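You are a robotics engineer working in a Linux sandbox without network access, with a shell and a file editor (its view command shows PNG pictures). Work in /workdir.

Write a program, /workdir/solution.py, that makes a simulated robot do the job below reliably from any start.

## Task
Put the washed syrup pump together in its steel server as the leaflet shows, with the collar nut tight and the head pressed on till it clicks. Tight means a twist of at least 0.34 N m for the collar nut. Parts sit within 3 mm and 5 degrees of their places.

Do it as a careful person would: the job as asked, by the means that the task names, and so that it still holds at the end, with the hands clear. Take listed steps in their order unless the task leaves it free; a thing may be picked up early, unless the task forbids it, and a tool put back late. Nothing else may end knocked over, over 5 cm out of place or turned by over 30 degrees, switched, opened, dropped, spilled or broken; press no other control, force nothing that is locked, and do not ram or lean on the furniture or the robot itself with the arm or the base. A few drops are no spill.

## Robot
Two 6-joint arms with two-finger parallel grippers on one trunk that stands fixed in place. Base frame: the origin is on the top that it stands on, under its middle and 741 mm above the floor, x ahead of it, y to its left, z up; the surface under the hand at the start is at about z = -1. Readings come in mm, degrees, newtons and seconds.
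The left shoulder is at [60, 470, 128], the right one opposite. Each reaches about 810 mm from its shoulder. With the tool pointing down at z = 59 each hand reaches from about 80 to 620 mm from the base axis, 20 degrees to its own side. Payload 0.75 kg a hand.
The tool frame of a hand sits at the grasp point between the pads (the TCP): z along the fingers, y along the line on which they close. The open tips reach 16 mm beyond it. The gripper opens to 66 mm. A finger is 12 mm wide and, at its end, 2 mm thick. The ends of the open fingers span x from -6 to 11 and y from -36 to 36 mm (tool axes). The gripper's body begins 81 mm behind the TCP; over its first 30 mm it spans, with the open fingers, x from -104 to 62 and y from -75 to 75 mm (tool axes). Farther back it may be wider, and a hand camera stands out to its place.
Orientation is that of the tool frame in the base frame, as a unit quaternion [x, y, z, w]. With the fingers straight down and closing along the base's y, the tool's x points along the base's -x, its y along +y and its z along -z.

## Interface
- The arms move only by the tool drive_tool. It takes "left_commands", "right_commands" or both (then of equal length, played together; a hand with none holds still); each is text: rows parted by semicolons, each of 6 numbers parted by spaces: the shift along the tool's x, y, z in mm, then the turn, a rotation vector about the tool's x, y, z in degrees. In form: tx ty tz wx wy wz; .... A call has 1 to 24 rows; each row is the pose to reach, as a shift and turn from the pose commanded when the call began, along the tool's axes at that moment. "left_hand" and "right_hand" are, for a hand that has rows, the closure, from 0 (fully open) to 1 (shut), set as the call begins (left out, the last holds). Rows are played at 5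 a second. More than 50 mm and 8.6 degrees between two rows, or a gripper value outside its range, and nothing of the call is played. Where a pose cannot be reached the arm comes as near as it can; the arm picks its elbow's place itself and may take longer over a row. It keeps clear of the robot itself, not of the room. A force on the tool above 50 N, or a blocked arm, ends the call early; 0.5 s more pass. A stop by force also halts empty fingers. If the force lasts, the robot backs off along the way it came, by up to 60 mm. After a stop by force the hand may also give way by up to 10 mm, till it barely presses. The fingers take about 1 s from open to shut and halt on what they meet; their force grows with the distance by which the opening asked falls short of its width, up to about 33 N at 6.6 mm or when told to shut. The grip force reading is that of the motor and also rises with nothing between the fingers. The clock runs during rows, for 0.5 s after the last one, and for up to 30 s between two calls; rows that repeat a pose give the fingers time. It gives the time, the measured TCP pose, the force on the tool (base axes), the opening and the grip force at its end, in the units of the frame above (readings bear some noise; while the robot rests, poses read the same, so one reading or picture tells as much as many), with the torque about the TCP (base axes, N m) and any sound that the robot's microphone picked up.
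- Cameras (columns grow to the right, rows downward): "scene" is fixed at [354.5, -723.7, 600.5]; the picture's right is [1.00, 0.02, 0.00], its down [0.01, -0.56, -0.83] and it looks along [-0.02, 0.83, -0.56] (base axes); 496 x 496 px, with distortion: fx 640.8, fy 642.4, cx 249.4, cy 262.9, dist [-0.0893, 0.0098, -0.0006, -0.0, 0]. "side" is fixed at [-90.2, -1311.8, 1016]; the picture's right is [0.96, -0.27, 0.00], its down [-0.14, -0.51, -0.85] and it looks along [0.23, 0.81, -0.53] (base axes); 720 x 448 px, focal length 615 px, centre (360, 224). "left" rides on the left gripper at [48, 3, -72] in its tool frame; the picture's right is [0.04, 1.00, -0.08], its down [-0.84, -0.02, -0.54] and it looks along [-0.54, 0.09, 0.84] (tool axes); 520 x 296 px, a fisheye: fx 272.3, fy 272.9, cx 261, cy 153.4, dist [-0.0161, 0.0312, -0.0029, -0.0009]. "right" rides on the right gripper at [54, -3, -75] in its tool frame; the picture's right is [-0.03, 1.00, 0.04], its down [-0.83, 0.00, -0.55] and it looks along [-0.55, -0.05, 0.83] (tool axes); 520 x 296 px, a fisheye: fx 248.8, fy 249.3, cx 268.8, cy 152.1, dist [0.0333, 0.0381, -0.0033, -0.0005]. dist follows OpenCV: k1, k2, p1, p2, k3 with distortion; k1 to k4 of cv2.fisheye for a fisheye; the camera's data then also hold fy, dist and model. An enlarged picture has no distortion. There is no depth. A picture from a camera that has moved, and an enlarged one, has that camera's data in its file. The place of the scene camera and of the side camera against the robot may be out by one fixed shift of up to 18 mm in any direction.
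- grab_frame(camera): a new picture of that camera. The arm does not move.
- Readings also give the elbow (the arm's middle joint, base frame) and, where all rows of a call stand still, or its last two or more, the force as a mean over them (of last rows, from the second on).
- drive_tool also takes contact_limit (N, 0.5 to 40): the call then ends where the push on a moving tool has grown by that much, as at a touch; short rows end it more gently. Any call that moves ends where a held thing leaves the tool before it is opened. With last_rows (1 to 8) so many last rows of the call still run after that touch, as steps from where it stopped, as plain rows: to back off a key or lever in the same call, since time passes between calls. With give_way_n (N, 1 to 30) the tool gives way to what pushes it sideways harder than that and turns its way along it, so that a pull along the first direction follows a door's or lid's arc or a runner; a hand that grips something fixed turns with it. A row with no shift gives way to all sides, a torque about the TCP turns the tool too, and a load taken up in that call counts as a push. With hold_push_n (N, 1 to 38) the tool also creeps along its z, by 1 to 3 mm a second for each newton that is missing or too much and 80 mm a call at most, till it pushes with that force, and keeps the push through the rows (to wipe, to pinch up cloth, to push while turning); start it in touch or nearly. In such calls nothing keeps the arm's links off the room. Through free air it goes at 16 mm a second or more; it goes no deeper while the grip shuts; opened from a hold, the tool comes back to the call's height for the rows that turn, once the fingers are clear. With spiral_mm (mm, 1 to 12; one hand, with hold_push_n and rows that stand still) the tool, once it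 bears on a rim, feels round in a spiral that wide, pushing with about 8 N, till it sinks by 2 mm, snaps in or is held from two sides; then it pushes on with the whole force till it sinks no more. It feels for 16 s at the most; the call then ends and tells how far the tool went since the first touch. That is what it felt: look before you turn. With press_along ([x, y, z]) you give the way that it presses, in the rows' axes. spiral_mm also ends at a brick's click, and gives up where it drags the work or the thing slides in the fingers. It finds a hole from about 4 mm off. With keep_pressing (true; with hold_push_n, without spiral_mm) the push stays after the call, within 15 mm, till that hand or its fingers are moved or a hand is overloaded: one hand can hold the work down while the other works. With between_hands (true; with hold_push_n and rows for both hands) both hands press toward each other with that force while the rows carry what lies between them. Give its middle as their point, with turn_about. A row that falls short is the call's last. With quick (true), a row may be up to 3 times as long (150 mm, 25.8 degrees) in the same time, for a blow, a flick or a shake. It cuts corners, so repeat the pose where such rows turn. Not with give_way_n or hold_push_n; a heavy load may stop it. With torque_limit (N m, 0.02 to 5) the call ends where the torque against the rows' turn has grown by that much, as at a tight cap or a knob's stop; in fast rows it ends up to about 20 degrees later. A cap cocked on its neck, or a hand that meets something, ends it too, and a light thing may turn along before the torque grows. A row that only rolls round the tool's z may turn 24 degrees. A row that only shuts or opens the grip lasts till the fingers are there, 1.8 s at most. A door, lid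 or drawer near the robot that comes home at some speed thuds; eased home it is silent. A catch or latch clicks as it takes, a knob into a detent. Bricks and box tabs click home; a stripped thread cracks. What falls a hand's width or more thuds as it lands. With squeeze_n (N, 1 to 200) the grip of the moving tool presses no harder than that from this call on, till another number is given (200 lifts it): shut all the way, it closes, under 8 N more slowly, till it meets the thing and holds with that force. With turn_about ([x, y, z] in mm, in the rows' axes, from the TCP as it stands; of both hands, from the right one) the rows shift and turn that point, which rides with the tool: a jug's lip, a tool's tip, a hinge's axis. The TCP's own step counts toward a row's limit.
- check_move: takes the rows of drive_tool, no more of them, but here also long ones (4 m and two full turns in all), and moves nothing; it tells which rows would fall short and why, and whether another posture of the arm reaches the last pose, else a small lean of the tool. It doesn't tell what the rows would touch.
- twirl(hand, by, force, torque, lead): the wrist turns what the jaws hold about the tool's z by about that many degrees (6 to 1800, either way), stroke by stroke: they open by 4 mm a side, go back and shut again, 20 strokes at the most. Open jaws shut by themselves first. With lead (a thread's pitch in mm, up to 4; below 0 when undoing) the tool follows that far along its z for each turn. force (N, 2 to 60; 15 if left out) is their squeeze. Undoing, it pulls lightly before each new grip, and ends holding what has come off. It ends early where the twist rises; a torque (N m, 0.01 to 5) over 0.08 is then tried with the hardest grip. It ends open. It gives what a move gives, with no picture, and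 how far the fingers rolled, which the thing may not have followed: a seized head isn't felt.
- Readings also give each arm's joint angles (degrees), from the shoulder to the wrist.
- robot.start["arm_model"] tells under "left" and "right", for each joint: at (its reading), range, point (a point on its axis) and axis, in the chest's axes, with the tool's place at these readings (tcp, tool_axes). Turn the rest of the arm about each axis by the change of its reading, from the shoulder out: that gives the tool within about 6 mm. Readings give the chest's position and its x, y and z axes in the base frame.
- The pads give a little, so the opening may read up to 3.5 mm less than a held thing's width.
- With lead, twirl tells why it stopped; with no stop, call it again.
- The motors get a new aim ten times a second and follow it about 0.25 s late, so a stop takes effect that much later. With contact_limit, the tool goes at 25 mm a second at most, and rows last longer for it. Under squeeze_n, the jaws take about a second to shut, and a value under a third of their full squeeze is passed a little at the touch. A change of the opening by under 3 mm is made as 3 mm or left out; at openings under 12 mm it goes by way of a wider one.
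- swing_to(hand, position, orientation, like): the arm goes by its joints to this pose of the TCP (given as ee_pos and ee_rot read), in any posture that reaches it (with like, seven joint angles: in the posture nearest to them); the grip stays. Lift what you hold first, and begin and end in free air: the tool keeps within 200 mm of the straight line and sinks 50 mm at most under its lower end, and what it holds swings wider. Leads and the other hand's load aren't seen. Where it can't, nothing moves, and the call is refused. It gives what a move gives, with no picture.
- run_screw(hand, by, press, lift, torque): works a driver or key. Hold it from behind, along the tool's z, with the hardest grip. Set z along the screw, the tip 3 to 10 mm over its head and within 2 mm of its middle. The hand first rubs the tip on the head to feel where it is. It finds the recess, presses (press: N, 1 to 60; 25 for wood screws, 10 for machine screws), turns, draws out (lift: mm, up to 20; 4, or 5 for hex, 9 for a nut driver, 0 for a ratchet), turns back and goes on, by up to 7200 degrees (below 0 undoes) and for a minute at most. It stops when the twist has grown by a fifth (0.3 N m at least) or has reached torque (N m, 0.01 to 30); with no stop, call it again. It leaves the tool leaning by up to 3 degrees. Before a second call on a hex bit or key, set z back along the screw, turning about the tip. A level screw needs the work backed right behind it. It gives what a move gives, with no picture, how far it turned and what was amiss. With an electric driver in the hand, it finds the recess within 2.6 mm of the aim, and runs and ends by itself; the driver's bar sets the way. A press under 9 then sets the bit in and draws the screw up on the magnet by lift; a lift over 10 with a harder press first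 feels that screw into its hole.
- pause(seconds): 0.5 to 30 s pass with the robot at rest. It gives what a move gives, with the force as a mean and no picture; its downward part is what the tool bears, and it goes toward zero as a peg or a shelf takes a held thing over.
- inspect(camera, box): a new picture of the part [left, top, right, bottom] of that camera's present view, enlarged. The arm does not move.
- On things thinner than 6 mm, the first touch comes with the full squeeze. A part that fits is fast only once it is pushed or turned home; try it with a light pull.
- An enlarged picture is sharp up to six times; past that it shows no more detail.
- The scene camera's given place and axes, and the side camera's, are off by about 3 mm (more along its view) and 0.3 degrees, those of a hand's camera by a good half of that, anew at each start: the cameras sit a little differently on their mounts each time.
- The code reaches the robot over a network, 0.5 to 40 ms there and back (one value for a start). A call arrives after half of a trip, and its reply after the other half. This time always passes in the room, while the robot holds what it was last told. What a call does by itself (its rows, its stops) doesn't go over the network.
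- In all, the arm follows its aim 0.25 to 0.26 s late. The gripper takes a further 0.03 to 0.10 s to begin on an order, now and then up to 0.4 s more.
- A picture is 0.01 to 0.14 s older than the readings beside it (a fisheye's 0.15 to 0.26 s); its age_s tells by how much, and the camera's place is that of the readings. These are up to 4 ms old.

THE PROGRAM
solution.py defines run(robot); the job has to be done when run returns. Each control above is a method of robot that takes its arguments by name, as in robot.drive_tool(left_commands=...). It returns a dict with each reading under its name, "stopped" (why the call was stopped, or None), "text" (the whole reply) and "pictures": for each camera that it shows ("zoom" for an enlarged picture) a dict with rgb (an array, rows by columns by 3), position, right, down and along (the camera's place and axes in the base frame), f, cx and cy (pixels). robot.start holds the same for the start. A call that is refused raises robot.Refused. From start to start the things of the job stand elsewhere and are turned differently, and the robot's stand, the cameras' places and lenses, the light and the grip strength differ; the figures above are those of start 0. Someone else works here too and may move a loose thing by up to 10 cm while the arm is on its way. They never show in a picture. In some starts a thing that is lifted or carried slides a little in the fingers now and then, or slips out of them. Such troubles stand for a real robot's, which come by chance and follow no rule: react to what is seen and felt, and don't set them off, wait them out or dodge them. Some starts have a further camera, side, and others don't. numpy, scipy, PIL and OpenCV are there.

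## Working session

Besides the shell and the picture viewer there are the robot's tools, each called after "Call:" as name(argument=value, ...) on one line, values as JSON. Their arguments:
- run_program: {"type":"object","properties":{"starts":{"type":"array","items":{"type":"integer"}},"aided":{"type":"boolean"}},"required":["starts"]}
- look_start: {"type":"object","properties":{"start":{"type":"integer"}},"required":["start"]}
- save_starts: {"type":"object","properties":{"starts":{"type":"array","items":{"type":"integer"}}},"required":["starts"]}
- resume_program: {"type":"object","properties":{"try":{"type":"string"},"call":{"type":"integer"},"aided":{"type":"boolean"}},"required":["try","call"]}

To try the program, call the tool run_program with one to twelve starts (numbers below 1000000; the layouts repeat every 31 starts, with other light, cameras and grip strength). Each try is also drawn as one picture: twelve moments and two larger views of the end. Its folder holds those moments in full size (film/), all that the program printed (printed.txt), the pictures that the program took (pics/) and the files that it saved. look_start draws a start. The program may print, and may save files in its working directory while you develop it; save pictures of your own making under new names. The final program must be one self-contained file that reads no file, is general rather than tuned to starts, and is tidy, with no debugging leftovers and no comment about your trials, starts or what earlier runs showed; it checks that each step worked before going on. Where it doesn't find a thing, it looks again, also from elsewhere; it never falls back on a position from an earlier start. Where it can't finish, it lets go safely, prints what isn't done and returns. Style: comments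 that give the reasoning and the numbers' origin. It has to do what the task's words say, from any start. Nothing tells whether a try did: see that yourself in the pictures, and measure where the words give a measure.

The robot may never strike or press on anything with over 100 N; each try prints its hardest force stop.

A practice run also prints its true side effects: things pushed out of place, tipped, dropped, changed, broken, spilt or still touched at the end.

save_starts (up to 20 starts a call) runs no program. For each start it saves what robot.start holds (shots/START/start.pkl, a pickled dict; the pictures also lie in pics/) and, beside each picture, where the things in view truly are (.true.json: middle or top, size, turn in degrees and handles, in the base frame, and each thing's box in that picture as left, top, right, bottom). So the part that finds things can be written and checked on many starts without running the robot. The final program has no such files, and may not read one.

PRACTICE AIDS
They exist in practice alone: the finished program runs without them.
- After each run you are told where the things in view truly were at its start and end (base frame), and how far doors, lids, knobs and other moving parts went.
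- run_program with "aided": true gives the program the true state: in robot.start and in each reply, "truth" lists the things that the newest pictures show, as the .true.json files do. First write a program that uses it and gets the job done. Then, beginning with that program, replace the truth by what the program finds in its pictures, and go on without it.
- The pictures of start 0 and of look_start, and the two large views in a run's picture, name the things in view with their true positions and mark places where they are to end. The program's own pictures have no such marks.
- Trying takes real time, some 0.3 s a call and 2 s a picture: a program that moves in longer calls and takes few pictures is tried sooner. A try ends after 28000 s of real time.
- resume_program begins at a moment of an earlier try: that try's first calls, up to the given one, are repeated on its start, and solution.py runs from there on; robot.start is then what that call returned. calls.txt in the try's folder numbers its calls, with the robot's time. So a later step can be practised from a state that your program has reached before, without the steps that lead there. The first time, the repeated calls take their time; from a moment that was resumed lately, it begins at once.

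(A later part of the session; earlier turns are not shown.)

```bash
cd /workdir && cat src/p7_job.py | head -420
```

```text
# ---------------------------------------------------------------------------------------------
# The job
# ---------------------------------------------------------------------------------------------

class Job:
    """Finds, takes and seats the parts one by one, and checks each before the next."""

    # Tool places (x, y, yaw, lean) of the left hand whose views cover its half of the table twice.
    LOOKOUTS = ((220, 380, -10, -6), (340, 400, -90, -15), (400, 250, -60, 20), (330, 150, -90, 8), (200, 200, 0, -6))
    ATTEMPTS = 8
    TIGHT = 0.34      # N m, as the task asks
    NUT_HOME = 19.2   # the tight nut's height on the lid
    PITCH = 2.0       # of its thread

    def __init__(self, robot):
        self.scene = Scene(robot.start)
        self.arms = {hand: Arm(robot, self.scene, hand) for hand in HANDS}
        self.plan, self.eyes = Planner(self.scene), Eyes(robot, self.scene)
        self.arm = self.arms["left"]   # the one at work; the other is parked
        self.fastened = set()          # the nut once it is tight, the head once it has clicked

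    # ----- moving -----

    def travel(self, arm, goal):
        legs = self.plan.route(arm.hand, goal)
        for leg in legs:
            if leg is legs[-1] or norm(step_between(arm.pose, leg[-1])) > 3:
                arm.follow([self.scene.joints_at(arm.hand, pose) for pose in leg], rest=3 if leg is legs[-1] else 1)

    def park(self, arm):
        side = np.sign(SHOULDER[arm.hand][1])
        pose = frame(pointing_down(side * 25, 10), SHOULDER[arm.hand] + (220, side * 100, 170))
        if norm(step_between(arm.pose, pose)) > 20:
            self.travel(arm, pose)

    @property
    def idle_arm(self):
        return next(arm for arm in self.arms.values() if arm is not self.arm)

    def use(self, hand):
        self.park(self.idle_arm if self.arm.hand == hand else self.arm)
        self.arm = self.arms[hand]
        return self.arm

    def carried(self):
        """The part that a hand holds, or None. That hand is put to work, since the other may have been searching."""
        self.use(next(filter(self.scene.held_by, HANDS), self.arm.hand))
        return self.scene.held_by(self.arm.hand)

    def rise(self, arm, top, more=25):
        """Lift the fingertips straight up past a height, and then as much more as the reach allows."""
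        clear = top + 6 - lowest_tip(arm.pose, arm.opening)
        if clear > 0:
            arm.glide(shifted(arm.pose, clear * UP), step=12)
        arm.glide(self.plan.within_reach(arm.hand, shifted(arm.pose, more * UP)), step=20)

    # ----- finding -----

    def views(self, height=335):
        """Views of the whole table: the scene camera's, and those of the empty hands."""
        yield self.eyes.view("scene")
        for hand in HANDS:
            if not self.scene.held_by(hand):
                side = np.sign(SHOULDER[hand][1])
                self.use(hand).grip(FULL_OPENING)
                for x, y, yaw, lean in self.LOOKOUTS:
                    lookout = frame(pointing_down(side * yaw, lean), (x, side * y, height))
                    if self.plan.room(hand, lookout, FULL_OPENING) > 0:
                        with contextlib.suppress(NoWay):
                            self.travel(self.use(hand), self.plan.within_reach(hand, lookout))
                            yield self.eyes.view(hand)

    def survey(self):
        """Map the parts and all else on the table."""
        for hand in HANDS:
            self.park(self.use(hand))
        missing, views = [name for name in PARTS if name not in self.scene.parent], []
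        for view in self.views():
            self.eyes.search(view, missing)
            views.append(view)
        self.plan.clutter = Relief(self.scene, views)
        if "server" in missing:
            self.need("server")

    def wider_views(self):
        """Views for finding a part again: from where the hand is, from above that, from everywhere, from close by."""
        arm, self.eyes.doubtful, visited = self.arm, [], []
        yield self.eyes.view(arm.hand)
        yield self.eyes.view("scene")
        self.rise(self.use(arm.hand), self.scene.table, max(0, 270 - arm.pose[2, 3]))
        if not self.scene.held_by(arm.hand):
            arm.grip(FULL_OPENING)
        yield self.eyes.view(arm.hand)
        self.park(arm)
        yield from self.views()
        for _, place in sorted(self.eyes.doubtful, key=lambda pair: -pair[0]):
            if all(norm(place - other) > 40 for other in visited):
                visited.append(place)
                self.look_from(place)
                yield self.eyes.view(self.arm.hand)
        yield from self.views(height=250)

    def bears_out(self, name):
        """Keep a part on the map if it shows from close by. From afar, a drawing on the leaflet can pass for it."""
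        with contextlib.suppress(NoWay):
            if self.look_from(self.eyes.skin(name).mean(axis=0)):
                if name in UPENDING:
                    self.eyes.which_way_up(self.arm.hand, name)
                if self.eyes.look(self.arm.hand, name)[name]:
                    return True
        self.scene.forget(name)
        return False

    def find(self, name):
        """Search the table for a part. Tells whether it was found."""
        if name != "server":   # the seats hang on the server, so it stays on the map till it is found anew
            self.scene.forget(name)
        for view in self.wider_views():
            if self.eyes.spot(view, name, self.plan.clutter) and (name == "server" or self.bears_out(name)):
                self.plan.clutter.clear(self.scene)
                return True
        return False

    def need(self, name):
        if not self.find(name):
            raise GiveUp(f"the {name} cannot be found")

    def behold(self, arm, name):
        if not self.eyes.look(arm.hand, name)[name]:
            raise Lost(name)

    def check_server(self, fits):
        if not self.eyes.server_stays(fits):
            raise Lost("server")

    def look_from(self, point, overhead=False):
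        """Bring a camera to where it sees a point, best that of the hand at work. Tells whether one got there."""
        for hand in sorted(HANDS, key=lambda hand: hand != self.arm.hand):
            pose = self.plan.viewpoint(hand, point, overhead)
            if pose is not None and not self.scene.held_by(hand):
                self.use(hand).grip(FULL_OPENING)
                self.travel(self.arm, pose)
                return True
        return False

    def pump_top(self):
        return self.eyes.skin(*self.scene.stack("server"))[:, 2].max()

    def overview(self):
        """Go to where the whole server shows, and fit it with all that is in it."""
        stack, top = self.scene.stack("server"), self.pump_top() - self.scene.table
        self.look_from(self.scene.points("server", (top + SHAPES["server"].height) / 2 * UP))
        self.check_server(self.eyes.look(self.arm.hand, *(name for name in stack if name in PLAIN_PARTS)))

    # ----- taking -----

    def holds(self, arm, name):
        """The soft pads make the opening read up to 3.5 mm less than the part's width."""
        grasp, scale = grasp_of(name), self.scene.scale
        return grasp.waist * scale - 4.5 < arm.opening < grasp.width * scale + 2

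    def entered(self, name):
        """Whether a part is some millimetres into its seat."""
        offset = self.scene.pose(name)[:3, 3] - self.plan.entry_place(name)
        return offset[2] < -3 and norm(offset[:2]) < 8 and (name != "lid" or tilt_of(self.scene.pose(name)) < 2.5)

    def close_on(self, name, arm, axes, at):
        """Go to a part and shut the fingers on it."""
        scene, plan, grasp = self.scene, self.plan, grasp_of(name)
        planned, pad, before = scene.pose(name)[:3, 3], (PAD_X, 0, grasp.depth), scene.snapshot()

        def goal(back=0.0):
            pose = plan.tool_on(name, axes, at)
            return shifted(pose, -back * pose[:3, 2])

        def check():
            if name == "spring":   # a far picture may have mixed up its coils
                scene.loosen(name, [2, 2, 0, 0, 0, 2])
            if not self.eyes.look(arm.hand, name)[name] or norm(scene.pose(name)[:3, 3] - planned) > 12:
                scene.revert(before)   # or its move would count as an error of the arm
                raise Lost(name)

        arm.grip(plan.opening_for(name))
        above = goal(plan.BACK_OFF + 30)
        self.travel(arm, plan.within_reach(arm.hand, shifted(above, max(0, 135 - above[2, 3]) * UP)))
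        view = self.eyes.view(arm.hand)
        self.eyes.search(view, [])
        if view.picture.holds(scene.middle_in(view.picture, name)[0], 25):
            check()
        # Someone may move it while the hand comes, so the last look is from just above it.
        for back in (plan.BACK_OFF, 23):
            arm.glide(goal(back), step=25)
            check()
        arm.glide(goal(10), step=10)
        arm.settle(goal(5), pad, np.array([1.5, 1.5, 2, 2, 2, 3]), tries=3)
        arm.settle(goal(), pad, np.array([1.0, 1.0, 1.0, 2, 2, 3]), tries=5)
        arm.grip(0, grasp.force)
        if not self.holds(arm, name):
            raise Trouble(f"the fingers missed the {name}")

    def note_hold(self, name, arm):
        pose = self.scene.pose(name)
        held = inverse(arm.pose) @ pose
        held[1, 3] -= apply(held, pinched(name, held))[1]   # the fingers centre it
        droop = 9 * norm(pose[:2, 2])   # a part that is held level may swing down between the pads
        self.scene.put(name, arm.hand, held, [1.2, 0.3, 1.2, 1.2, 2.5 + droop, 1.5], pinched(name, held))

    def take(self, name, hand, *way):
        arm, planned = self.use(hand), self.plan.tool_on(name, *way)
        try:
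            self.close_on(name, arm, *way)
        except Trouble:
            self.plan.failed.append((hand, planned))
            raise
        self.note_hold(name, arm)
        if not self.entered(name):
            arm.glide(shifted(arm.pose, 30 * UP), step=12)
        self.behold(arm, name)

    def lean_and_twist(self, name):
        return lean_and_twist(self.scene.relative(name))

    def check_grip(self, arm, name):
        self.eyes.doubt_grip(name)
        self.behold(arm, name)

    def set_down(self, name, arm):
        """Put the held part on a free spot, for the other hand or for another grip."""
        scene, stand = self.scene, self.plan.stand_for(arm.hand, name, self.scene.relative(name))
        if stand is None:
            raise Trouble(f"no place to put the {name} down")

        def goal(height):
            return shifted(holder(scene.relative(name), stand), (scene.table + height) * UP)

        self.travel(arm, goal(25))
        self.eyes.search(self.eyes.view(arm.hand), [])
        self.check_grip(arm, name)
        arm.glide(goal(6), step=10)
        arm.settle(goal(4), scene.relative(name)[:3, 3], np.array([3, 3, 2, 1, 1, 4.0]))
        arm.press(goal(-4), 7)
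        arm.relax()
        level = holder(scene.relative(name), stand) @ scene.relative(name)
        pose = nudged(level, step_between(level, scene.pose(name)) * (1, 1, 0, 0, 0, 1))
        arm.grip(self.plan.opening_for(name))
        scene.put(name, "table", pose, [2, 2, 0, 0, 0, 3])
        self.rise(arm, self.eyes.skin(name)[:, 2].max())
        self.behold(arm, name)

    def turn_over(self, name):
        """Pass an upended part from hand to hand, which brings it the right way up."""
        giver, taker = self.arm, self.idle_arm
        offer, axes = self.plan.handover(giver.hand, taker.hand, name)
        self.travel(giver, offer)
        self.check_grip(giver, name)
        self.scene.doubt_arm(giver.hand, 6)   # the arms' errors were learnt with the hands pointing down
        try:
            self.close_on(name, taker, self.scene.pose(name)[:3, :3] @ axes, 0)
            self.note_hold(name, taker)
        finally:
            empty = taker if self.scene.held_by(giver.hand) else giver
            empty.grip(FULL_OPENING)
            empty.glide(empty.pose @ frame(position=-75 * UP), step=12)
            self.carried()
        self.check_grip(taker, name)

    def choose_ball(self):
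        """The balls are alike. The one that is harder to get at waits till the table is clearer,
        but not where the server would come close if it turned along with the nut."""
        def rank(name):
            cost = self.plan.grip_cost(name)
            return cost - 10 * (cost < 10 and norm((self.scene.pose(name) - self.scene.pose("server"))[:3, 3]) < 130)

        if self.scene.parent.get("inlet ball", "table") == "table" and rank("outlet ball") < rank("inlet ball") - 0.5:
            self.scene.swap("inlet ball", "outlet ball")

    def drag_server(self):
        """If the server shuts a part in, drag it aside."""
        scene, shift = self.scene, self.plan.server_shift()
        if shift is None:
            return
        _, name, hand, *way = self.plan.drag_grip(shift)
        arm = self.use(hand)
        self.close_on(name, arm, *way)
        start = arm.pose
        if name == "server":
            arm.glide(shifted(start, shift), step=4, free=False)
        else:
            arm.drag_level(shift)   # or the lid would come off
        arm.press(shifted(arm.pose, -10 * UP), 5)
        arm.relax()
        scene.nominal["server"] = shifted(scene.nominal["server"], (arm.pose - start)[:3, 3] * (1, 1, 0))
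        scene.shaken(4)
        arm.grip(self.plan.opening_for(name))
        self.rise(arm, self.pump_top())
        self.overview()

    def make_room(self, name):
        """Free a part that is hemmed in: put its neighbour elsewhere, or as a last resort shift the server."""
        if not self.bears_out(name):
            raise Lost(name)
        blocker = self.plan.blocker(name)
        way = blocker and self.plan.relay(blocker)
        if way:
            self.take(blocker, *way)
            self.set_down(blocker, self.arm)
        elif not (self.plan.direct(name) or self.plan.relay(name)):
            self.drag_server()

    def fetch(self, name):
        """Get a part into a hand that can seat it."""
        if self.carried() not in (None, name):
            self.set_down(self.carried(), self.arm)
        if name in ("lid", "inlet ball") and self.scene.parent.get(name) not in HANDS:
            self.choose_ball()
        if self.scene.stack("server") == ["server"] and not self.carried():
            self.drag_server()
        for _ in range(4):
            if name not in self.scene.parent:
                self.need(name)
            if self.scene.parent[name] == "table" and self.plan.grip_cost(name) == 10:
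                self.make_room(name)
            if self.scene.parent[name] not in HANDS:
                self.take(name, *self.plan.way_for(name))
            if wrong_way_up(name, self.scene.relative(name)):
                self.turn_over(name)
            if self.entered(name) or self.plan.place_yaw(self.arm.hand, name, *self.lean_and_twist(name))[0] < np.inf:
                return
            self.set_down(name, self.arm)
        raise Trouble(f"no grip on the {name} suits its seat")

    # ----- seating -----

    def aim(self, name, place, yaw):
        """The tool's pose at which the held part is upright at the place; lid and spout square to the server."""
        square = wrap(heading(self.scene.pose("server")[:, 0]) - self.lean_and_twist(name)[1] - yaw, 90)
        return holder(self.scene.relative(name), frame(rot_z(yaw + square * (name in SQUARED)), place))

    def check_mouth(self, arm, name):
        """See the held part and the mouth in one picture, so that the arm's error drops out.

        The lid hides its mouth; there the other parts on the table serve as landmarks.
        """
        mouth = SEATS[name].mouth
        if name == "lid":
            fits = self.eyes.see_all(self.eyes.view(arm.hand).picture, [name])
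        else:
            skin = shape_of(mouth).skin
            top = self.scene.points(mouth, skin[skin[:, 2] > skin[:, 2].max() - 25])
            fits = self.eyes.look(arm.hand, name, mouth, points=np.vstack([self.eyes.skin(name), top]), margin=14)
            self.check_server(fits)
        if not fits[name]:
            raise Lost(name)

    def bring(self, name, arm):
        """Carry the held part over its seat, by way of a place nearby from which the mouth shows well."""
        plan, seat, hand = self.plan, SEATS[name], arm.hand
        yaw = plan.place_yaw(hand, name, *self.lean_and_twist(name))[1]

        def above(height):
            return self.aim(name, plan.entry_place(name, height + seat.lip), yaw)

        poses = [plan.within_reach(hand, shifted(above(22), rot_z(yaw) @ (ahead, aside, 0)))
                 for ahead in (-70, -40, -15, 12, 35) for aside in (0, -20, 20, -45, 45, -75, 75, -105, 105)]
        seen = np.array([self.eyes.top_seen(hand, pose, seat.mouth) for pose in poses])
        costs = [plan.carry_cost(hand, pose) + norm(step_between(above(22), pose)) / 45 for pose in poses]
        self.travel(arm, poses[np.argmin(costs - 6 * seen / max(seen.max(), 1))])
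        self.scene.shaken()
        self.check_grip(arm, name)
        self.eyes.see_all(self.eyes.view(hand).picture, [seat.mouth])
        if name == "lid":
            self.behold(arm, "server")
        else:
            self.check_mouth(arm, name)
        if norm(step_between(arm.pose, above(22))) > 45:
            arm.glide(above(22), step=15)
        arm.glide(above(12), step=15)
        if seat.lip:
            self.check_mouth(arm, name)
        return yaw

    def enter(self, name, arm):
        """Line the held part up and lower it into its seat. If it lands on the rim, try beside."""
        plan, seat, yaw = self.plan, SEATS[name], self.bring(name, arm)
        slack = seat.slack * np.array([1, 1, 3, 2, 2, 2 if name in SQUARED else 10])
        lowest = (plan.release_place(name) - plan.entry_place(name))[2]
        beside = 2.4 if name == "lid" else 1.3   # the lid is lined up without its mouth in sight
        asides, nudge = [np.zeros(3), *circle(beside, 0, 6)], np.zeros(3)
        while asides:
            aside = asides.pop(0)

            def goal(height):
                return self.aim(name, plan.entry_place(name, max(height, lowest)) + aside, yaw)

            arm.glide(goal(5), step=10)
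            for looks in range(4):
                self.eyes.doubt_grip(name, 0.2)
                self.check_mouth(arm, name)
                lip = apply(self.scene.relative(name), seat.lip * UP)
                miss = arm.miss(goal(3), lip)
                if norm(miss) > 12:
                    raise Trouble(f"the {name} has shifted")
                if looks and norm(miss / slack) < 1.3:
                    break
                arm.settle(goal(3), lip, slack)
            if lowest > 0:
                return
            if arm.glide(goal(-4), step=4, free=False):
                raise Trouble(arm.reply["stopped"])
            if not arm.press(goal(-5), seat.force) or name == "plunger":   # its seal drags from 4.7 mm on
                self.eyes.doubt_grip(name)   # on the rim it may have tipped or slid in the fingers instead
                self.check_mouth(arm, name)
                if self.entered(name):
                    return
            nudge += arm.reply[arm.hand + "_force"]   # the rim's chamfer pushes toward the middle
            asides.sort(key=lambda aside: -aside @ nudge)
            self.scene.shaken()
            self.eyes.doubt_grip(name)
```

```bash
cd /workdir && sed -n 420,780p src/p7_job.py
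```

```text
            self.eyes.doubt_grip(name)
        raise Trouble(f"the {name} does not go in")

    def left_in_seat(self, name):
        """Put a part on the map where it stays when let go: the plunger and the head stick, the others drop."""
        scene, seat = self.scene, SEATS[name]
        held = inverse(scene.pose(seat.parent)) @ scene.pose(name)
        height = held[2, 3] / scene.scale
        height = max(seat.rest, height) if name in STICKING else min(seat.rest, height + 1)
        scene.put(name, seat.parent, frame(rot_z(heading(held[:, 0])), height * UP), [0.5, 0.5, 2, 1.2, 1.2, 2])
        scene.shaken()

    def press_plunger(self, arm):
        """Its seal drags with up to 28 N all the way down; the spring then stops it short."""
        goal = self.aim("plunger", self.plan.release_place("plunger"), arm.yaw)
        arm.press(shifted(goal, 6 * UP), 36)
        arm.press(goal, np.clip(arm.push + 9, 18, 38))
        arm.relax()
        self.eyes.doubt_grip("plunger")
        self.eyes.look(arm.hand, "plunger")

    def release_pose(self, name, arm):
        """The fingertips stay above the mouth. If they opened in the cylinder's bore, they would lift it out."""
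        pose = self.aim(name, self.plan.release_place(name), arm.yaw)
        too_deep = self.plan.entry_place(name, 1.5)[2] - lowest_tip(pose, arm.opening)
        return shifted(pose, max(0, too_deep) * (name in FAINT_PARTS) * UP)

    def seat(self, name, arm):
        arm.heard.clear()
        if not self.entered(name):
            self.enter(name, arm)
        if name == "head":
            self.press_head(arm)
        elif name == "plunger":
            self.press_plunger(arm)
        elif arm.press(self.release_pose(name, arm), SEATS[name].force):
            arm.relax()
        elif name == "lid":   # it is pushed past its seat, so something has to be felt there
            raise Lost("server")
        if not self.holds(arm, name):
            raise Trouble(f"the {name} slipped out")
        self.left_in_seat(name)
        arm.grip(20 if name == "inlet ball" else self.plan.opening_for(name))   # less than the bore just below
        if name == "nut":
            self.hand_nut_over()
            self.tighten(self.arm)
        self.rise(self.arm, self.pump_top())

    def measure(self, name):
        """Look for a part in its seat, from a better place if need be. Tells whether it shows there."""
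        if name in FAINT_PARTS:
            self.look_from(self.plan.entry_place(name), overhead=True)
            self.scene.loosen(name, [1, 1, 0, 0, 0, 0])
            fits = self.eyes.look(self.arm.hand, name, SEATS[name].mouth)
            self.check_server(fits)
            return bool(fits[name])
        self.eyes.see_all(self.eyes.view(self.arm.hand).picture)
        sure = name != "nut" and self.eyes.look(self.arm.hand, name)[name].sure   # the nut may have turned the server
        if name in STICKING and not sure:
            self.scene.loosen(name, [0, 0, 15, 0, 0, 0])
        if name == "head" or not sure:   # the spout is judged against the server's sides, so they have to show
            self.overview()
        return sure or bool(self.eyes.look(self.arm.hand, name)[name])

    def check_seat(self, name):
        scene, seat, expected, hand = self.scene, SEATS[name], self.scene.relative(name), self.arm.hand
        if not self.measure(name) and not self.find(name):
            # It was let go in its seat, so glare or a dark bore may hide it.
            print(f"The {name} shows neither in its seat nor on the table; it is taken to be in.")
            scene.put(name, seat.parent, expected, [1, 1, 1, 0, 0, 0])
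        if name in STICKING and scene.parent[name] == seat.parent and self.stands_proud(name):
            self.press_on_top(name, self.use(hand))
            self.measure(name)
        if name in scene.PLAY and self.seated(name):
            scene.pin(name, self.NUT_HOME if name == "nut" else seat.rest)

    def stands_proud(self, name):
        """Whether a part in the server is not all the way down. One that is shows within 1.5 mm."""
        if name == "head":
            return name not in self.fastened or self.scene.pose(name)[2, 3] > self.plan.head_place()[2] + 2.3
        return self.scene.relative(name)[2, 3] > SEATS[name].rest + 2.3

    def seated(self, name):
        """Whether a part sits in its place. The head shows the plunger's play most, so it decides on that."""
        scene = self.scene
        if scene.parent.get(name) != SEATS[name].parent or name == "nut" and name not in self.fastened:
            return False
        if name in FAINT_PARTS:
            return True
        pose = scene.pose(name)
        if name == "head":
            askew = wrap(heading(pose[:, 0]) - heading(scene.pose("server")[:, 0]), 90)
            true = norm((pose[:3, 3] - self.plan.head_place())[:2]) < 2 and np.hypot(tilt_of(pose), askew) < 3
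        else:
            true = norm(scene.relative(name)[:2, 3]) < 3 and tilt_of(pose) < (2.5 if name == "lid" else 5)
        return true and not self.stands_proud(name) and scene.relative(name)[2, 3] > SEATS[name].rest - 12

    # ----- the nut -----

    def hand_nut_over(self):
        """Leave the nut to the other hand if that can turn it with much less lean."""
        cost = self.plan.stroke(self.arm.hand)[0]
        better = [hand for hand in HANDS if self.plan.stroke(hand)[0] < cost - 15]
        ways = better and [way for _, hand, *way in self.plan.grips("nut", tight=False) if hand in better]
        if ways:
            self.rise(self.arm, self.pump_top())
            self.close_on("nut", self.use(better[0]), *ways[0])

    def swing(self, arm, by, step, sink=(0, 0)):
        """Joint readings that turn the tool about the neck's axis, while it sinks from and to."""
        axis, start = frame(position=self.scene.points("lid", 30 * UP)), arm.pose
        turns = np.linspace((0, sink[0]), (by, sink[1]), int(abs(by) / step) + 2)[1:]
        return [self.scene.joints_at(arm.hand, axis @ frame(rot_z(angle), -depth * UP) @ inverse(axis) @ start)
                for angle, depth in turns]

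    def swing_open(self, arm, stroke, angle):
        """Let the nut go and swing to this angle from the stroke's middle. That way is clear only at its lean."""
        lean, middle, half = stroke
        arm.relax()
        arm.grip(FULL_OPENING)
        if abs(arm.lean - lean) > 4:
            yaw = middle + np.clip(wrap(arm.yaw - middle), -half, half)
            arm.glide(self.plan.tool_on("nut", pointing_down(yaw, lean)))
        arm.follow(self.swing(arm, np.clip(angle, -half, half) - wrap(arm.yaw - middle), 8))

    def regrip_nut(self, arm, stroke, angle):
        lean, middle, _ = stroke
        self.swing_open(arm, stroke, angle)
        self.scene.shaken()
        self.scene.loosen("nut", [0.1, 0.1, 1, 0.2, 0.2, 0])
        self.check_server(self.eyes.look(arm.hand, "nut", margin=40))
        arm.settle(self.plan.tool_on("nut", pointing_down(middle + angle, lean)),
                   (PAD_X, 0, GRASPS["nut"].depth), np.array([0.8, 0.8, 1.5, 1, 1, 5]))
        arm.grip(0)

    def nut_nearly_home(self):
        return self.scene.relative("nut")[2, 3] < self.NUT_HOME + 2.8

    def run_down(self, arm, by, easy):
        """Turn the nut on by one stroke. Tells whether the twist rose over those read while it ran easily.

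        On a slippery table the server turns along at little more than 0.1 N m, so near the
        thread's end the hand bears down a little and feels more often.
        """
        dip, rows = (3, 3) if self.nut_nearly_home() else (0, 8)
        path = self.swing(arm, -by, 4, (dip, dip + 0.3 + self.PITCH * by / 360))
        for first in range(0, len(path), rows):
            stopped = arm.follow(path[first:first + rows], free=False, rest=2, torque_limit=0.3)
            if stopped or arm.twist > np.median(easy) + 0.09:
                self.scene.loosen("server", [1, 1, 0, 0, 0, 10])
                return True
            easy.append(arm.twist)
        return False

    def approach_lid(self, arm):
        """Go to where the way to the lid's corner begins, and tell that way. A look may show the server turned."""
        for _ in range(2):
            if way := self.plan.steadying(arm.hand):
                arm.grip(0)
                self.travel(arm, way[0])
                self.eyes.see_all(self.eyes.view(arm.hand).picture, ["server"])
        return way

    @contextlib.contextmanager
    def steadied(self):
        """While this lasts, the idle hand holds the lid down if it can, so that the server does not turn along."""
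        arm, way = self.idle_arm, None
        with self.plan.minding(TurningHand(self.arm.pose)):
            try:
                with contextlib.suppress(NoWay):
                    way = self.approach_lid(arm)
                if way:
                    arm.glide(way[-3], step=25)
                    self.eyes.see_all(self.eyes.view(arm.hand).picture)
                    arm.glide(way[-2], step=12)
                    arm.glide(shifted(way[-1], 3 * UP), step=6, free=False)
                    arm.press(shifted(way[-1], -6 * UP), 13)
                yield
            finally:
                if way:
                    arm.relax()
                    arm.glide(shifted(arm.pose, 15 * UP), step=8, free=False)
                    arm.glide(way[0], step=20)
                self.park(arm)

    def twisting_angle(self, stroke):
        """From where in the stroke to twist the nut home, so that the idle hand has room."""
        lean, middle, half = stroke
        for angle in np.clip((20, -10, 50), 20 - half, half):
            with self.plan.minding(TurningHand(self.plan.tool_on("nut", pointing_down(middle + angle, lean)))):
                if self.plan.steadying(self.idle_arm.hand):
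                    break
        return angle

    def twist_home(self, arm, wanted):
        """Wind up the soft wrist step by step, up to that twist. Tells the mean of the last three readings.

        Pressing down keeps the server from turning along, so the push grows from step to step.
        """
        top, twists = arm.pose[2, 3], [0, 0, 0]
        arm.press(shifted(arm.pose, -4 * UP), 10)
        axis = arm.command @ inverse(arm.pose) @ frame(position=self.scene.points("lid", 30 * UP))
        while len(twists) < 28 and np.mean(twists[-3:]) < wanted:
            if top - arm.pose[2, 3] > 7 or len(twists) > 9 and max(twists) < 0.18:
                break   # the pads have slid down, or the nut still runs freely
            push, by = np.clip(3 * len(twists), 13, 29), -1.5 * (twists[-1] < wanted + 0.02)
            sink = np.clip((push - arm.push) / 4, -1, 2.5)
            arm.play([axis @ frame(rot_z(by), -sink * UP) @ inverse(axis) @ arm.command] * 3)
            twists.append(arm.twist)
        arm.relax()
        self.scene.loosen("server", [1, 1, 0, 0, 0, len(twists) / 1.5])
        return np.mean(twists[-3:])

    def tighten(self, arm):
        """Run the nut down its thread of about three turns, and twist it tight.

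        The reading holds the wrist's friction too, about 0.1 N m, and 0.08 more is kept as a margin.
        Where the server turns along before that, the margin comes down step by step.
        """
        came, easy, wanted, turned, twist = arm.pose, [0.1], self.TIGHT + 0.18, 0, 0
        while "nut" not in self.fastened and turned < 7 * 360:
            stroke = _, middle, half = self.plan.stroke(arm.hand)[1:]
            if not half:
                raise NoWay("no room to turn the nut")
            turned += 2 * half
            if twist < 0.25:
                self.regrip_nut(arm, stroke, half)
                if not self.run_down(arm, 2 * half, easy):
                    continue
            self.regrip_nut(arm, stroke, self.twisting_angle(stroke))
            twist = 0
            if self.nut_nearly_home():   # the joints' friction can end a stroke too
                with self.steadied():
                    twist = self.twist_home(arm, wanted)
                    if twist >= wanted:
                        self.fastened.add("nut")
                        print(f"The nut is tight: the twist reads {twist:.2f} N m.")
                wanted = max(wanted - 0.02 * (twist > 0.25), self.TIGHT + np.median(easy) + 0.03)
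        self.swing_open(arm, stroke, wrap(yaw_of(came) - middle))
        arm.glide(frame(came[:3, :3], arm.pose[:3, 3] + 5 * UP))

    # ----- the head -----

    def clicked(self, arm):
        if any("snap" in sound or "click" in sound for sound in arm.heard):
            self.fastened.add("head")
        return "head" in self.fastened

    def press_head(self, arm):
        """Push the held head on till it clicks, then centre it, since the plunger has play."""
        goal = self.aim("head", self.plan.head_place() - 5 * UP, arm.yaw)
        if not self.clicked(arm):
            arm.press(goal, 33, lambda: self.clicked(arm))
            arm.relax()
        self.check_grip(arm, "head")
        self.eyes.see_all(self.eyes.view(arm.hand).picture)
        if self.clicked(arm):
            place = np.r_[self.plan.head_place()[:2], self.scene.pose("head")[2, 3] - 0.5]
            arm.glide(self.aim("head", place, arm.yaw), free=False)

    def press_on_top(self, name, arm):
        """Where the pads slide before a part is home, press it with the fingertips.

        They stand 13 mm apart, so that they bear on the hollow plunger's rim.
        """
        scene, outward = self.scene, heading(self.scene.pose(name)[:3, 3] - SHOULDER[arm.hand])

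        def touch(lean, above):
            axes = pointing_down(outward, lean)
            return frame(axes, scene.points(name, (shape_of(name).height + above) * UP) - axes @ (PAD_X, 0, TIP_Z))

        lean = min(self.plan.LEANS, key=lambda lean: self.plan.strain(arm.hand, [touch(lean, 25)]) + lean / 20)
        arm.grip(13)
        self.travel(arm, touch(lean, 25))
        self.behold(arm, name)
        arm.glide(touch(lean, 6), step=10)
        arm.settle(touch(lean, 4), (PAD_X, 0, TIP_Z), np.array([1, 1, 2, 3, 3, 5.0]))
        way, awaited = scene.relative(name)[2, 3] - SEATS[name].rest, name == "head" and not self.clicked(arm)
        arm.press(touch(lean, -way - 8), 36, lambda: awaited and self.clicked(arm))
        arm.relax()
        if name == "head":
            self.clicked(arm)
        scene.put(name, SEATS[name].parent, shifted(scene.relative(name), -way * UP), [0.5, 0.5, 3, 1.2, 1.2, 2])
        scene.shaken()
        self.rise(arm, touch(lean, 0)[2, 3])
        arm.grip(FULL_OPENING)

    # ----- the whole -----

    def recover(self, trouble):
        """Get the hand clear after a trouble, and bring the map up to date."""
        scene, arm = self.scene, self.arm
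        arm.relax()
        arm.play([arm.command] * 4)   # time for the fingers to shut, if the part has left them
        name = scene.held_by(arm.hand)
        if name and self.entered(name) and (name in STICKING or not self.holds(arm, name)):
            self.left_in_seat(name)   # a pull on what sticks would lift the pump out
        elif name and not self.holds(arm, name):
            scene.forget(name)
        if not scene.held_by(arm.hand):
            arm.grip(min(FULL_OPENING, arm.opening + 18 * (not isinstance(trouble, Bump))))
        self.rise(arm, scene.table, 50)
        lost = trouble.name if isinstance(trouble, Lost) else "server" if isinstance(trouble, Bump) else None
        if lost in scene.stack("server")[1:]:
            self.need("server")
            self.check_seat(lost)
        elif lost and scene.parent.get(lost) not in HANDS:
            self.need(lost)

    def install(self, name):
        if not self.seated(name):
            self.fetch(name)
            self.seat(name, self.arm)
        self.check_seat(name)
        if not self.seated(name):
            raise Trouble(f"the {name} does not sit right")

    def persist(self, step, *arguments):
        """Do a step, and after a trouble again from where things stand then."""
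        trouble = None
        for _ in range(self.ATTEMPTS):
            try:
                if trouble:
                    print(f"Trying again: {trouble}.")
                    self.recover(trouble)
                return step(*arguments)
            except Trouble as new:
                trouble = new
        raise GiveUp(trouble)

    def leave(self):
        """Stand what is still in the hand on the table, unless it is in its seat, and park."""
        self.arm.relax()
        name, arm = self.carried(), self.arm
        if name and not self.entered(name):
            self.set_down(name, arm)
        else:
            self.scene.forget(name)
            arm.grip(min(FULL_OPENING, arm.opening + 18))
            self.rise(arm, self.scene.table, 60)
        self.park(arm)


def run(robot):
    job, todo = Job(robot), list(PARTS[1:])
    try:
        job.persist(job.survey)
        while todo:
            job.persist(job.install, todo[0])
            todo.pop(0)
        print("The head has clicked on, and the pump is together.")
    except Exception as trouble:   # whatever ends the job, the hand still has to let go
        print(f"Not done: {', '.join(todo)} ({trouble}).")
    try:
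        job.leave()
    except (Trouble, robot.Refused) as trouble:
        print(f"The hand is not parked ({trouble}).")
```

```bash
cd /workdir && cat src/p4_arms.py && cat mock.py
```

```text
# ---------------------------------------------------------------------------------------------
# Driving the soft arms
# ---------------------------------------------------------------------------------------------

def between(start, end, shift, angle):
    """Even poses on the straight way from start (left out) to end, with steps no larger than these."""
    step = step_between(start, end)
    count = max(1, int(np.ceil(max(norm(step[:3]) / shift, norm(step[3:]) / angle))))
    return [nudged(start, step * k / count) for k in range(1, count + 1)]


class Arm:
    """One arm. Its joints stick, so each is commanded ahead of its goal by what it takes to slide."""

    # From commanded less read angles: half the width of each joint's dead band, and the scatter
    # of where it comes to rest after sliding on, or back.
    BAND = np.array([0.08, 0.75, 0.3, 0.12, 0.2, 0.18])
    SCATTER_ON = np.array([0.08, 0.12, 0.14, 0.14, 0.15, 0.18])
    SCATTER_BACK = np.array([0.11, 0.28, 0.2, 0.17, 0.2, 0.24])

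    def __init__(self, robot, scene, hand):
        self.robot, self.scene, self.hand = robot, scene, hand
        self.band, self.way = self.BAND, np.zeros(6)
        self.reply, self.heard = robot.start, []
        self.command = self.neutral()

    @property
    def q(self):
        return self.scene.q[self.hand]

    @property
    def pose(self):
        return self.scene.tool(self.hand)

    @property
    def opening(self):
        return self.scene.opening[self.hand]

    @property
    def yaw(self):
        return yaw_of(self.pose)

    @property
    def lean(self):
        return lean_and_twist(inverse(self.pose))[0]

    @property
    def push(self):
        """The downward push of the tool. Friction adds about 3 N to it on the way down."""
        return self.reply[self.hand + "_force"][2]

    @property
    def twist(self):
        """The torque against a clockwise turn, seen from above."""
        return self.reply[self.hand + "_moment"][2]

    def lead(self, q, way):
        """Command less reading of joints that slide that way. Shoulder and elbow also sag."""
        load = np.sin(np.radians(q[1] + UPPER_ARM_SKEW))
        return np.array([0, -0.75 - load, -0.4, 0, 0, 0]) + way * (self.band + np.array([0, 0.4 * load, 0, 0, 0, 0]))

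    def neutral(self):
        """The command that holds the arm where it is, with each joint in the middle of its dead band."""
        return forward(self.hand, self.q + self.lead(self.q, 0))

    def note(self, reply):
        self.reply = reply
        self.heard.append(str(reply.get("heard")))
        for hand in HANDS:
            self.scene.opening[hand] = reply[hand + "_opening"]
            self.scene.moved(hand, joints_for(hand, read_pose(reply, hand)))

    def play(self, commands, **options):
        """Drive through these commanded poses. Tells why it was stopped, if it was."""
        commands = [row for pair in itertools.pairwise([self.command, *commands]) for row in between(*pair, 48, 8.2)]
        for first in range(0, len(commands), 24):   # a call takes 24 rows, each up to 50 mm and 8.6 degrees
            back = inverse(self.command)
            rows = [np.r_[(back @ pose)[:3, 3], turn_of(back @ pose)] for pose in commands[first:first + 24]]
            text = "; ".join(" ".join(f"{value:.3f}" for value in row) for row in rows)
            self.note(self.robot.drive_tool(**{self.hand + "_commands": text}, **options))
            self.command = commands[first + len(rows) - 1]
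            if self.reply["stopped"]:
                self.command = self.neutral()
                break
        return self.reply["stopped"]

    def paced(self, path):
        """More rows where the shoulder lifts a long lever. If it lagged behind the elbow, the tool would dive."""
        weight = weight_of(self.scene.held_by(self.hand))
        for last, q in itertools.pairwise([self.q, *path]):
            most = max(0.8, 2 * (10.4 - shoulder_load(last, weight)))
            yield from np.linspace(last, q, int(max(0, last[1] - q[1]) / most) + 2)[1:]

    def follow(self, path, free=True, rest=3, **options):
        """Go through these joint readings, one a row. In free air, learn the friction from it.

        Some rows of rest follow, since the arm trails by 0.25 s and a picture is as old again.
        """
        way, lead = self.way, joints_for(self.hand, self.command) - self.q
        commands, last, driven = [], self.q, np.zeros(6, bool)
        for q in self.paced(path):
            slides = abs(q - last) > 0.02
            way = np.where(slides, np.sign(q - last), way)
            lead = np.where(slides, self.lead(q, way), lead)
            last, driven = np.where(slides, q, last), driven | slides
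            commands.append(forward(self.hand, last + lead))
        stopped = self.play(commands + commands[-1:] * rest, **options)
        # In free air, friction makes the readings show up to 15 N and 0.3 N m.
        felt = max(norm(self.reply[self.hand + "_force"]) / 15, norm(self.reply[self.hand + "_moment"]) / 0.35)
        if free and (stopped or felt > 1.5):
            raise Bump(stopped or f"the {self.hand} hand met something")
        if free and felt < 1:
            # Rows count from the last command, which the robot never tells. So about half of a miss
            # corrects its estimate, and a little the dead band of the joints that turned back.
            miss = driven * np.clip(last - self.q, -1.5, 1.5)
            widen = 0.15 * miss * way * (way * self.way < 0)
            self.command, self.band = forward(self.hand, last + lead - 0.55 * miss + widen * way), self.band + widen
        self.way = way
        return stopped

    def glide(self, goal, step=35, **options):
        """Move the tool straight to a true pose."""
        return self.follow([self.scene.joints_at(self.hand, pose) for pose in between(self.pose, goal, step, 7)],
                           **options)

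    def grip(self, opening, force=200):
        """Open or shut the fingers. They take a second, and up to 0.5 s to begin."""
        closure = float(np.clip(1 - opening / FULL_OPENING, 0, 1))
        self.play([self.command] * 5, squeeze_n=force, **{self.hand + "_hand": closure})

    def press(self, goal, force, until=lambda: False):
        """Feel down to the goal in small steps. Tells whether that force stopped it on the way."""
        whole, firm = step_between(goal, self.pose), 0
        for _ in range(70):
            lack, left = force - self.push, self.pose[2, 3] - goal[2, 3]
            # Friction can fake a light push in one reading, but not one near the robot's 50 N stop.
            firm = 2 if self.push > 39 else firm + 1 if lack < 0 else 0
            if firm == 2 or left < 0.7 or until():
                break
            # The soft arm veers and tips under load, so half of that is taken back each time.
            # It also yields to side forces, or it would wind up against a bore that guides it.
            step = 0.5 * step_between(self.pose, nudged(goal, whole * min(1, left / whole[2])))
            step[:2] += 0.1 * np.array(self.reply[self.hand + "_force"][:2])
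            step[2] = -np.clip(min(lack / 2, left), 1, 5 if left > 20 else 3.5)
            if self.play([nudged(self.command, step)] * 2):
                raise Trouble(self.reply["stopped"])
        return firm == 2

    def drag_level(self, shift):
        """Slide what is held over the table without lifting it. If it tips instead, go back.

        Against the friction the soft arm falls short and rises, so each short step makes up for the last one's miss.
        """
        start, ahead = shifted(self.pose, -0.3 * UP), np.zeros(3)
        for goal in [start, *between(start, shifted(start, shift), 4, 7)]:
            stopped = self.glide(shifted(goal, ahead), free=False, rest=1)
            miss = (self.pose - goal)[:3, 3]
            if stopped or miss[2] > 3.8:   # half the depth of the lid's lip
                self.glide(start, step=4, free=False)
                return
            ahead -= miss * (0.4, 0.4, 0.8)

    def relax(self):
        """Stay in place, without pressing."""
        self.play([self.neutral()] * 2)
        self.way = np.zeros(6)

    def best_step(self, goal, point, slack):
        """Joint readings that bring a point of the tool nearest to where it is at the goal.

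        Slack holds the errors in shift and turn that weigh the same. A joint that moves adds its
        scatter and one that rests adds none, so only those move that are worth it.
        """
        at = frame(position=point)
        now = self.pose @ at
        error = step_between(now, goal @ at) / slack
        rates = np.array([step_between(now, self.scene.tool(self.hand, self.q + 0.01 * one) @ at)
                          for one in np.eye(6)]).T / 0.01 / np.c_[slack]
        steps = []
        for moving in list(itertools.product((False, True), repeat=6))[1:]:
            step = np.linalg.lstsq(rates * moving, error, rcond=None)[0] * moving
            scatter = moving * np.where(step * self.way < 0, self.SCATTER_BACK, self.SCATTER_ON)
            steps.append((norm(rates @ step - error) ** 2 + 0.5 * norm(rates * scatter) ** 2, step))
        step = min(steps, key=lambda pair: pair[0])[1]
        return self.q + step if abs(step).max() < 6 else self.scene.joints_at(self.hand, goal)   # rates hold nearby

    def miss(self, goal, point):
        at = frame(position=point)
        return step_between(goal @ at, self.pose @ at)

    def settle(self, goal, point, slack, tries=8):
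        """Inch to the goal until the point is within the slack. Tells whether it got there."""
        if self.scene.joints_at(self.hand, goal)[2] < JOINT_LOW[2] - 2:
            raise NoWay(f"the {self.hand} hand does not reach")
        for _ in range(tries):
            if norm(self.miss(goal, point) / slack) < 1:
                return True
            self.follow([self.best_step(goal, point, slack)])
        return norm(self.miss(goal, point) / slack) < 1
"""logic-only dry run from a survey checkpoint: ideal arm, fits always succeed"""
import sys,os,time,subprocess,glob
D=os.environ.get('MD','/tmp/mock');os.makedirs(D,exist_ok=True);os.chdir(D)
exec(''.join(open(f).read() for f in sorted(glob.glob('/workdir/src/p*.py')))+open('/workdir/devtail.py').read())
class Mock:
    class Refused(Exception): pass
    def __init__(s): s.start={};s.turned=0;s.M=0
    def drive_tool(s,**kw):
        job=s.job;sc=job.scene;h='left' if 'left_commands' in kw else 'right';a=job.arms[h]
        rows=np.array([r.split() for r in kw[h+'_commands'].split(';')],float);P=[np.eye(4)]+[frame(turn(r[3:]),r[:3]) for r in rows]
        for p,q in zip(P,P[1:]):
            d=step_between(p,q);assert norm(d[:3])<=50 and norm(d[3:])<=8.6,d
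        qc=joints_for(h,a.command@P[-1]);lo,hi=qc-a.lead(qc,1),qc-a.lead(qc,-1)
        q=a.q
        for p in P[1:]:
            qc=joints_for(h,a.command@p);q=np.clip(q,qc-a.lead(qc,1),qc-a.lead(qc,-1))
            if (q<JOINT_LOW-4).any() or (q>JOINT_HIGH+4).any(): dlog('  RANGE',q);s.bad+=1
        r=dict(stopped=None,heard=None)
        for k in HANDS:
            p=forward(k,q if k==h else sc.q[k]);r[k+'_ee_pos']=p[:3,3];r[k+'_ee_rot']=Rotation.from_matrix(p[:3,:3]).as_quat();r[k+'_opening']=sc.opening[k];r[k+'_force']=[0,0,14*s.M];r[k+'_moment']=[0,0,0.6*s.M]
        if h+'_hand' in kw:
            o=66*(1-kw[h+'_hand']);r[h+'_opening']=o if o>0 else grasp_of(s.name).width*sc.scale-1
        if 'torque_limit' in kw:
            s.turned+=abs(turn_of(P[-1])[2])
            if s.turned>900: r['stopped']='torque';sc.nominal['nut'][2,3]=20.3
        if s.name=='lid' and sc.parent['lid']==h and job.entered('lid'):
            deep=sc.points('server',90.6*UP)[2]-(sc.tool(h,q)@sc.relative('lid'))[2,3]
            if deep>0: r[h+'_force']=[0,0,15];r[h+'_ee_pos']=r[h+'_ee_pos']+deep*UP
        if s.name=='plunger' and sc.parent['plunger']==h and job.entered('plunger'):
            deep=sc.points('cylinder',54.4*UP)[2]-(sc.tool(h,q)@sc.relative('plunger'))[2,3]
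            if deep>0: r[h+'_force']=[0,0,25];r[h+'_ee_pos']=r[h+'_ee_pos']+deep*UP
        if s.name=='head' and job.entered('head') and job.scene.pose('head')[2,3]<job.plan.head_place()[2]+1: r['heard']='snap'
        if s.name=='head' and sc.parent['head']==h and job.entered('head'):
            deep=job.plan.head_place()[2]-(sc.tool(h,q)@sc.relative('head'))[2,3]
            if deep>0: r[h+'_force']=[0,0,25];r[h+'_ee_pos']=r[h+'_ee_pos']+deep*UP
        return r
    def inspect(s,camera,box): return dict(pictures=dict(zoom=s.job.eyes.lenses[camera].data))
    def grab_frame(s,camera): return dict(pictures={camera:s.job.eyes.lenses[camera].data})
Logged.put=lambda *a:None
Scene.see=lambda s,p,n,**k:Fit(0.9,100)
Eyes.search=lambda s,v,m:None
overlay=lambda *a:None;save=lambda *a:None;relief_picture=lambda *a:None
for path in sys.argv[1:]:
    open('dev.txt','w');m=Mock();m.bad=0;job=m.job=restore(m,path if path.endswith('pkl') else path+'/ck_lid.pkl');t=time.time()
    [a.__dict__.setdefault('band',Arm.BAND) for a in job.arms.values()];job.scene.__dict__.setdefault('pinned',{});job.plan.__dict__.setdefault('failed',[]);job.eyes.doubtful=[];job.plan.most_load=10.8
    def th(arm,w,job=job,m=m):
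        m.M=1;r=Job.twist_home(job,arm,w);m.M=0;return r
    job.twist_home=th
    if path=='031_start32': job.scene.put('outlet ball','table',frame(position=(464,64,0)),[0]*6);job.plan.clutter.clear(job.scene)
    _co=Job.close_on
    def co(n,*a,job=job,m=m):
        old,m.name=m.name,n;_co(job,n,*a);m.name=old
    job.close_on=co
    try:
        for n in PARTS[1:int(os.environ.get('LAST',99))]: m.name=n;job.persist(job.install,n)
        job.leave()
    except (Trouble,GiveUp) as e: print('FAILED',n,e)
    print(path,'bad',m.bad,'t',round(time.time()-t),'relays',[l.split()[2][:3] for l in open('dev.txt') if 'set_down' in l],[l.strip().split(' ',2)[2] for l in open('dev.txt') if ' stroke' in l],[' '.join(l.split()[3:4]+l.split('twist')[1].replace('[','').split()[:1]) for l in open('dev.txt') if 'take lid' in l],job.plan.most_load)
```

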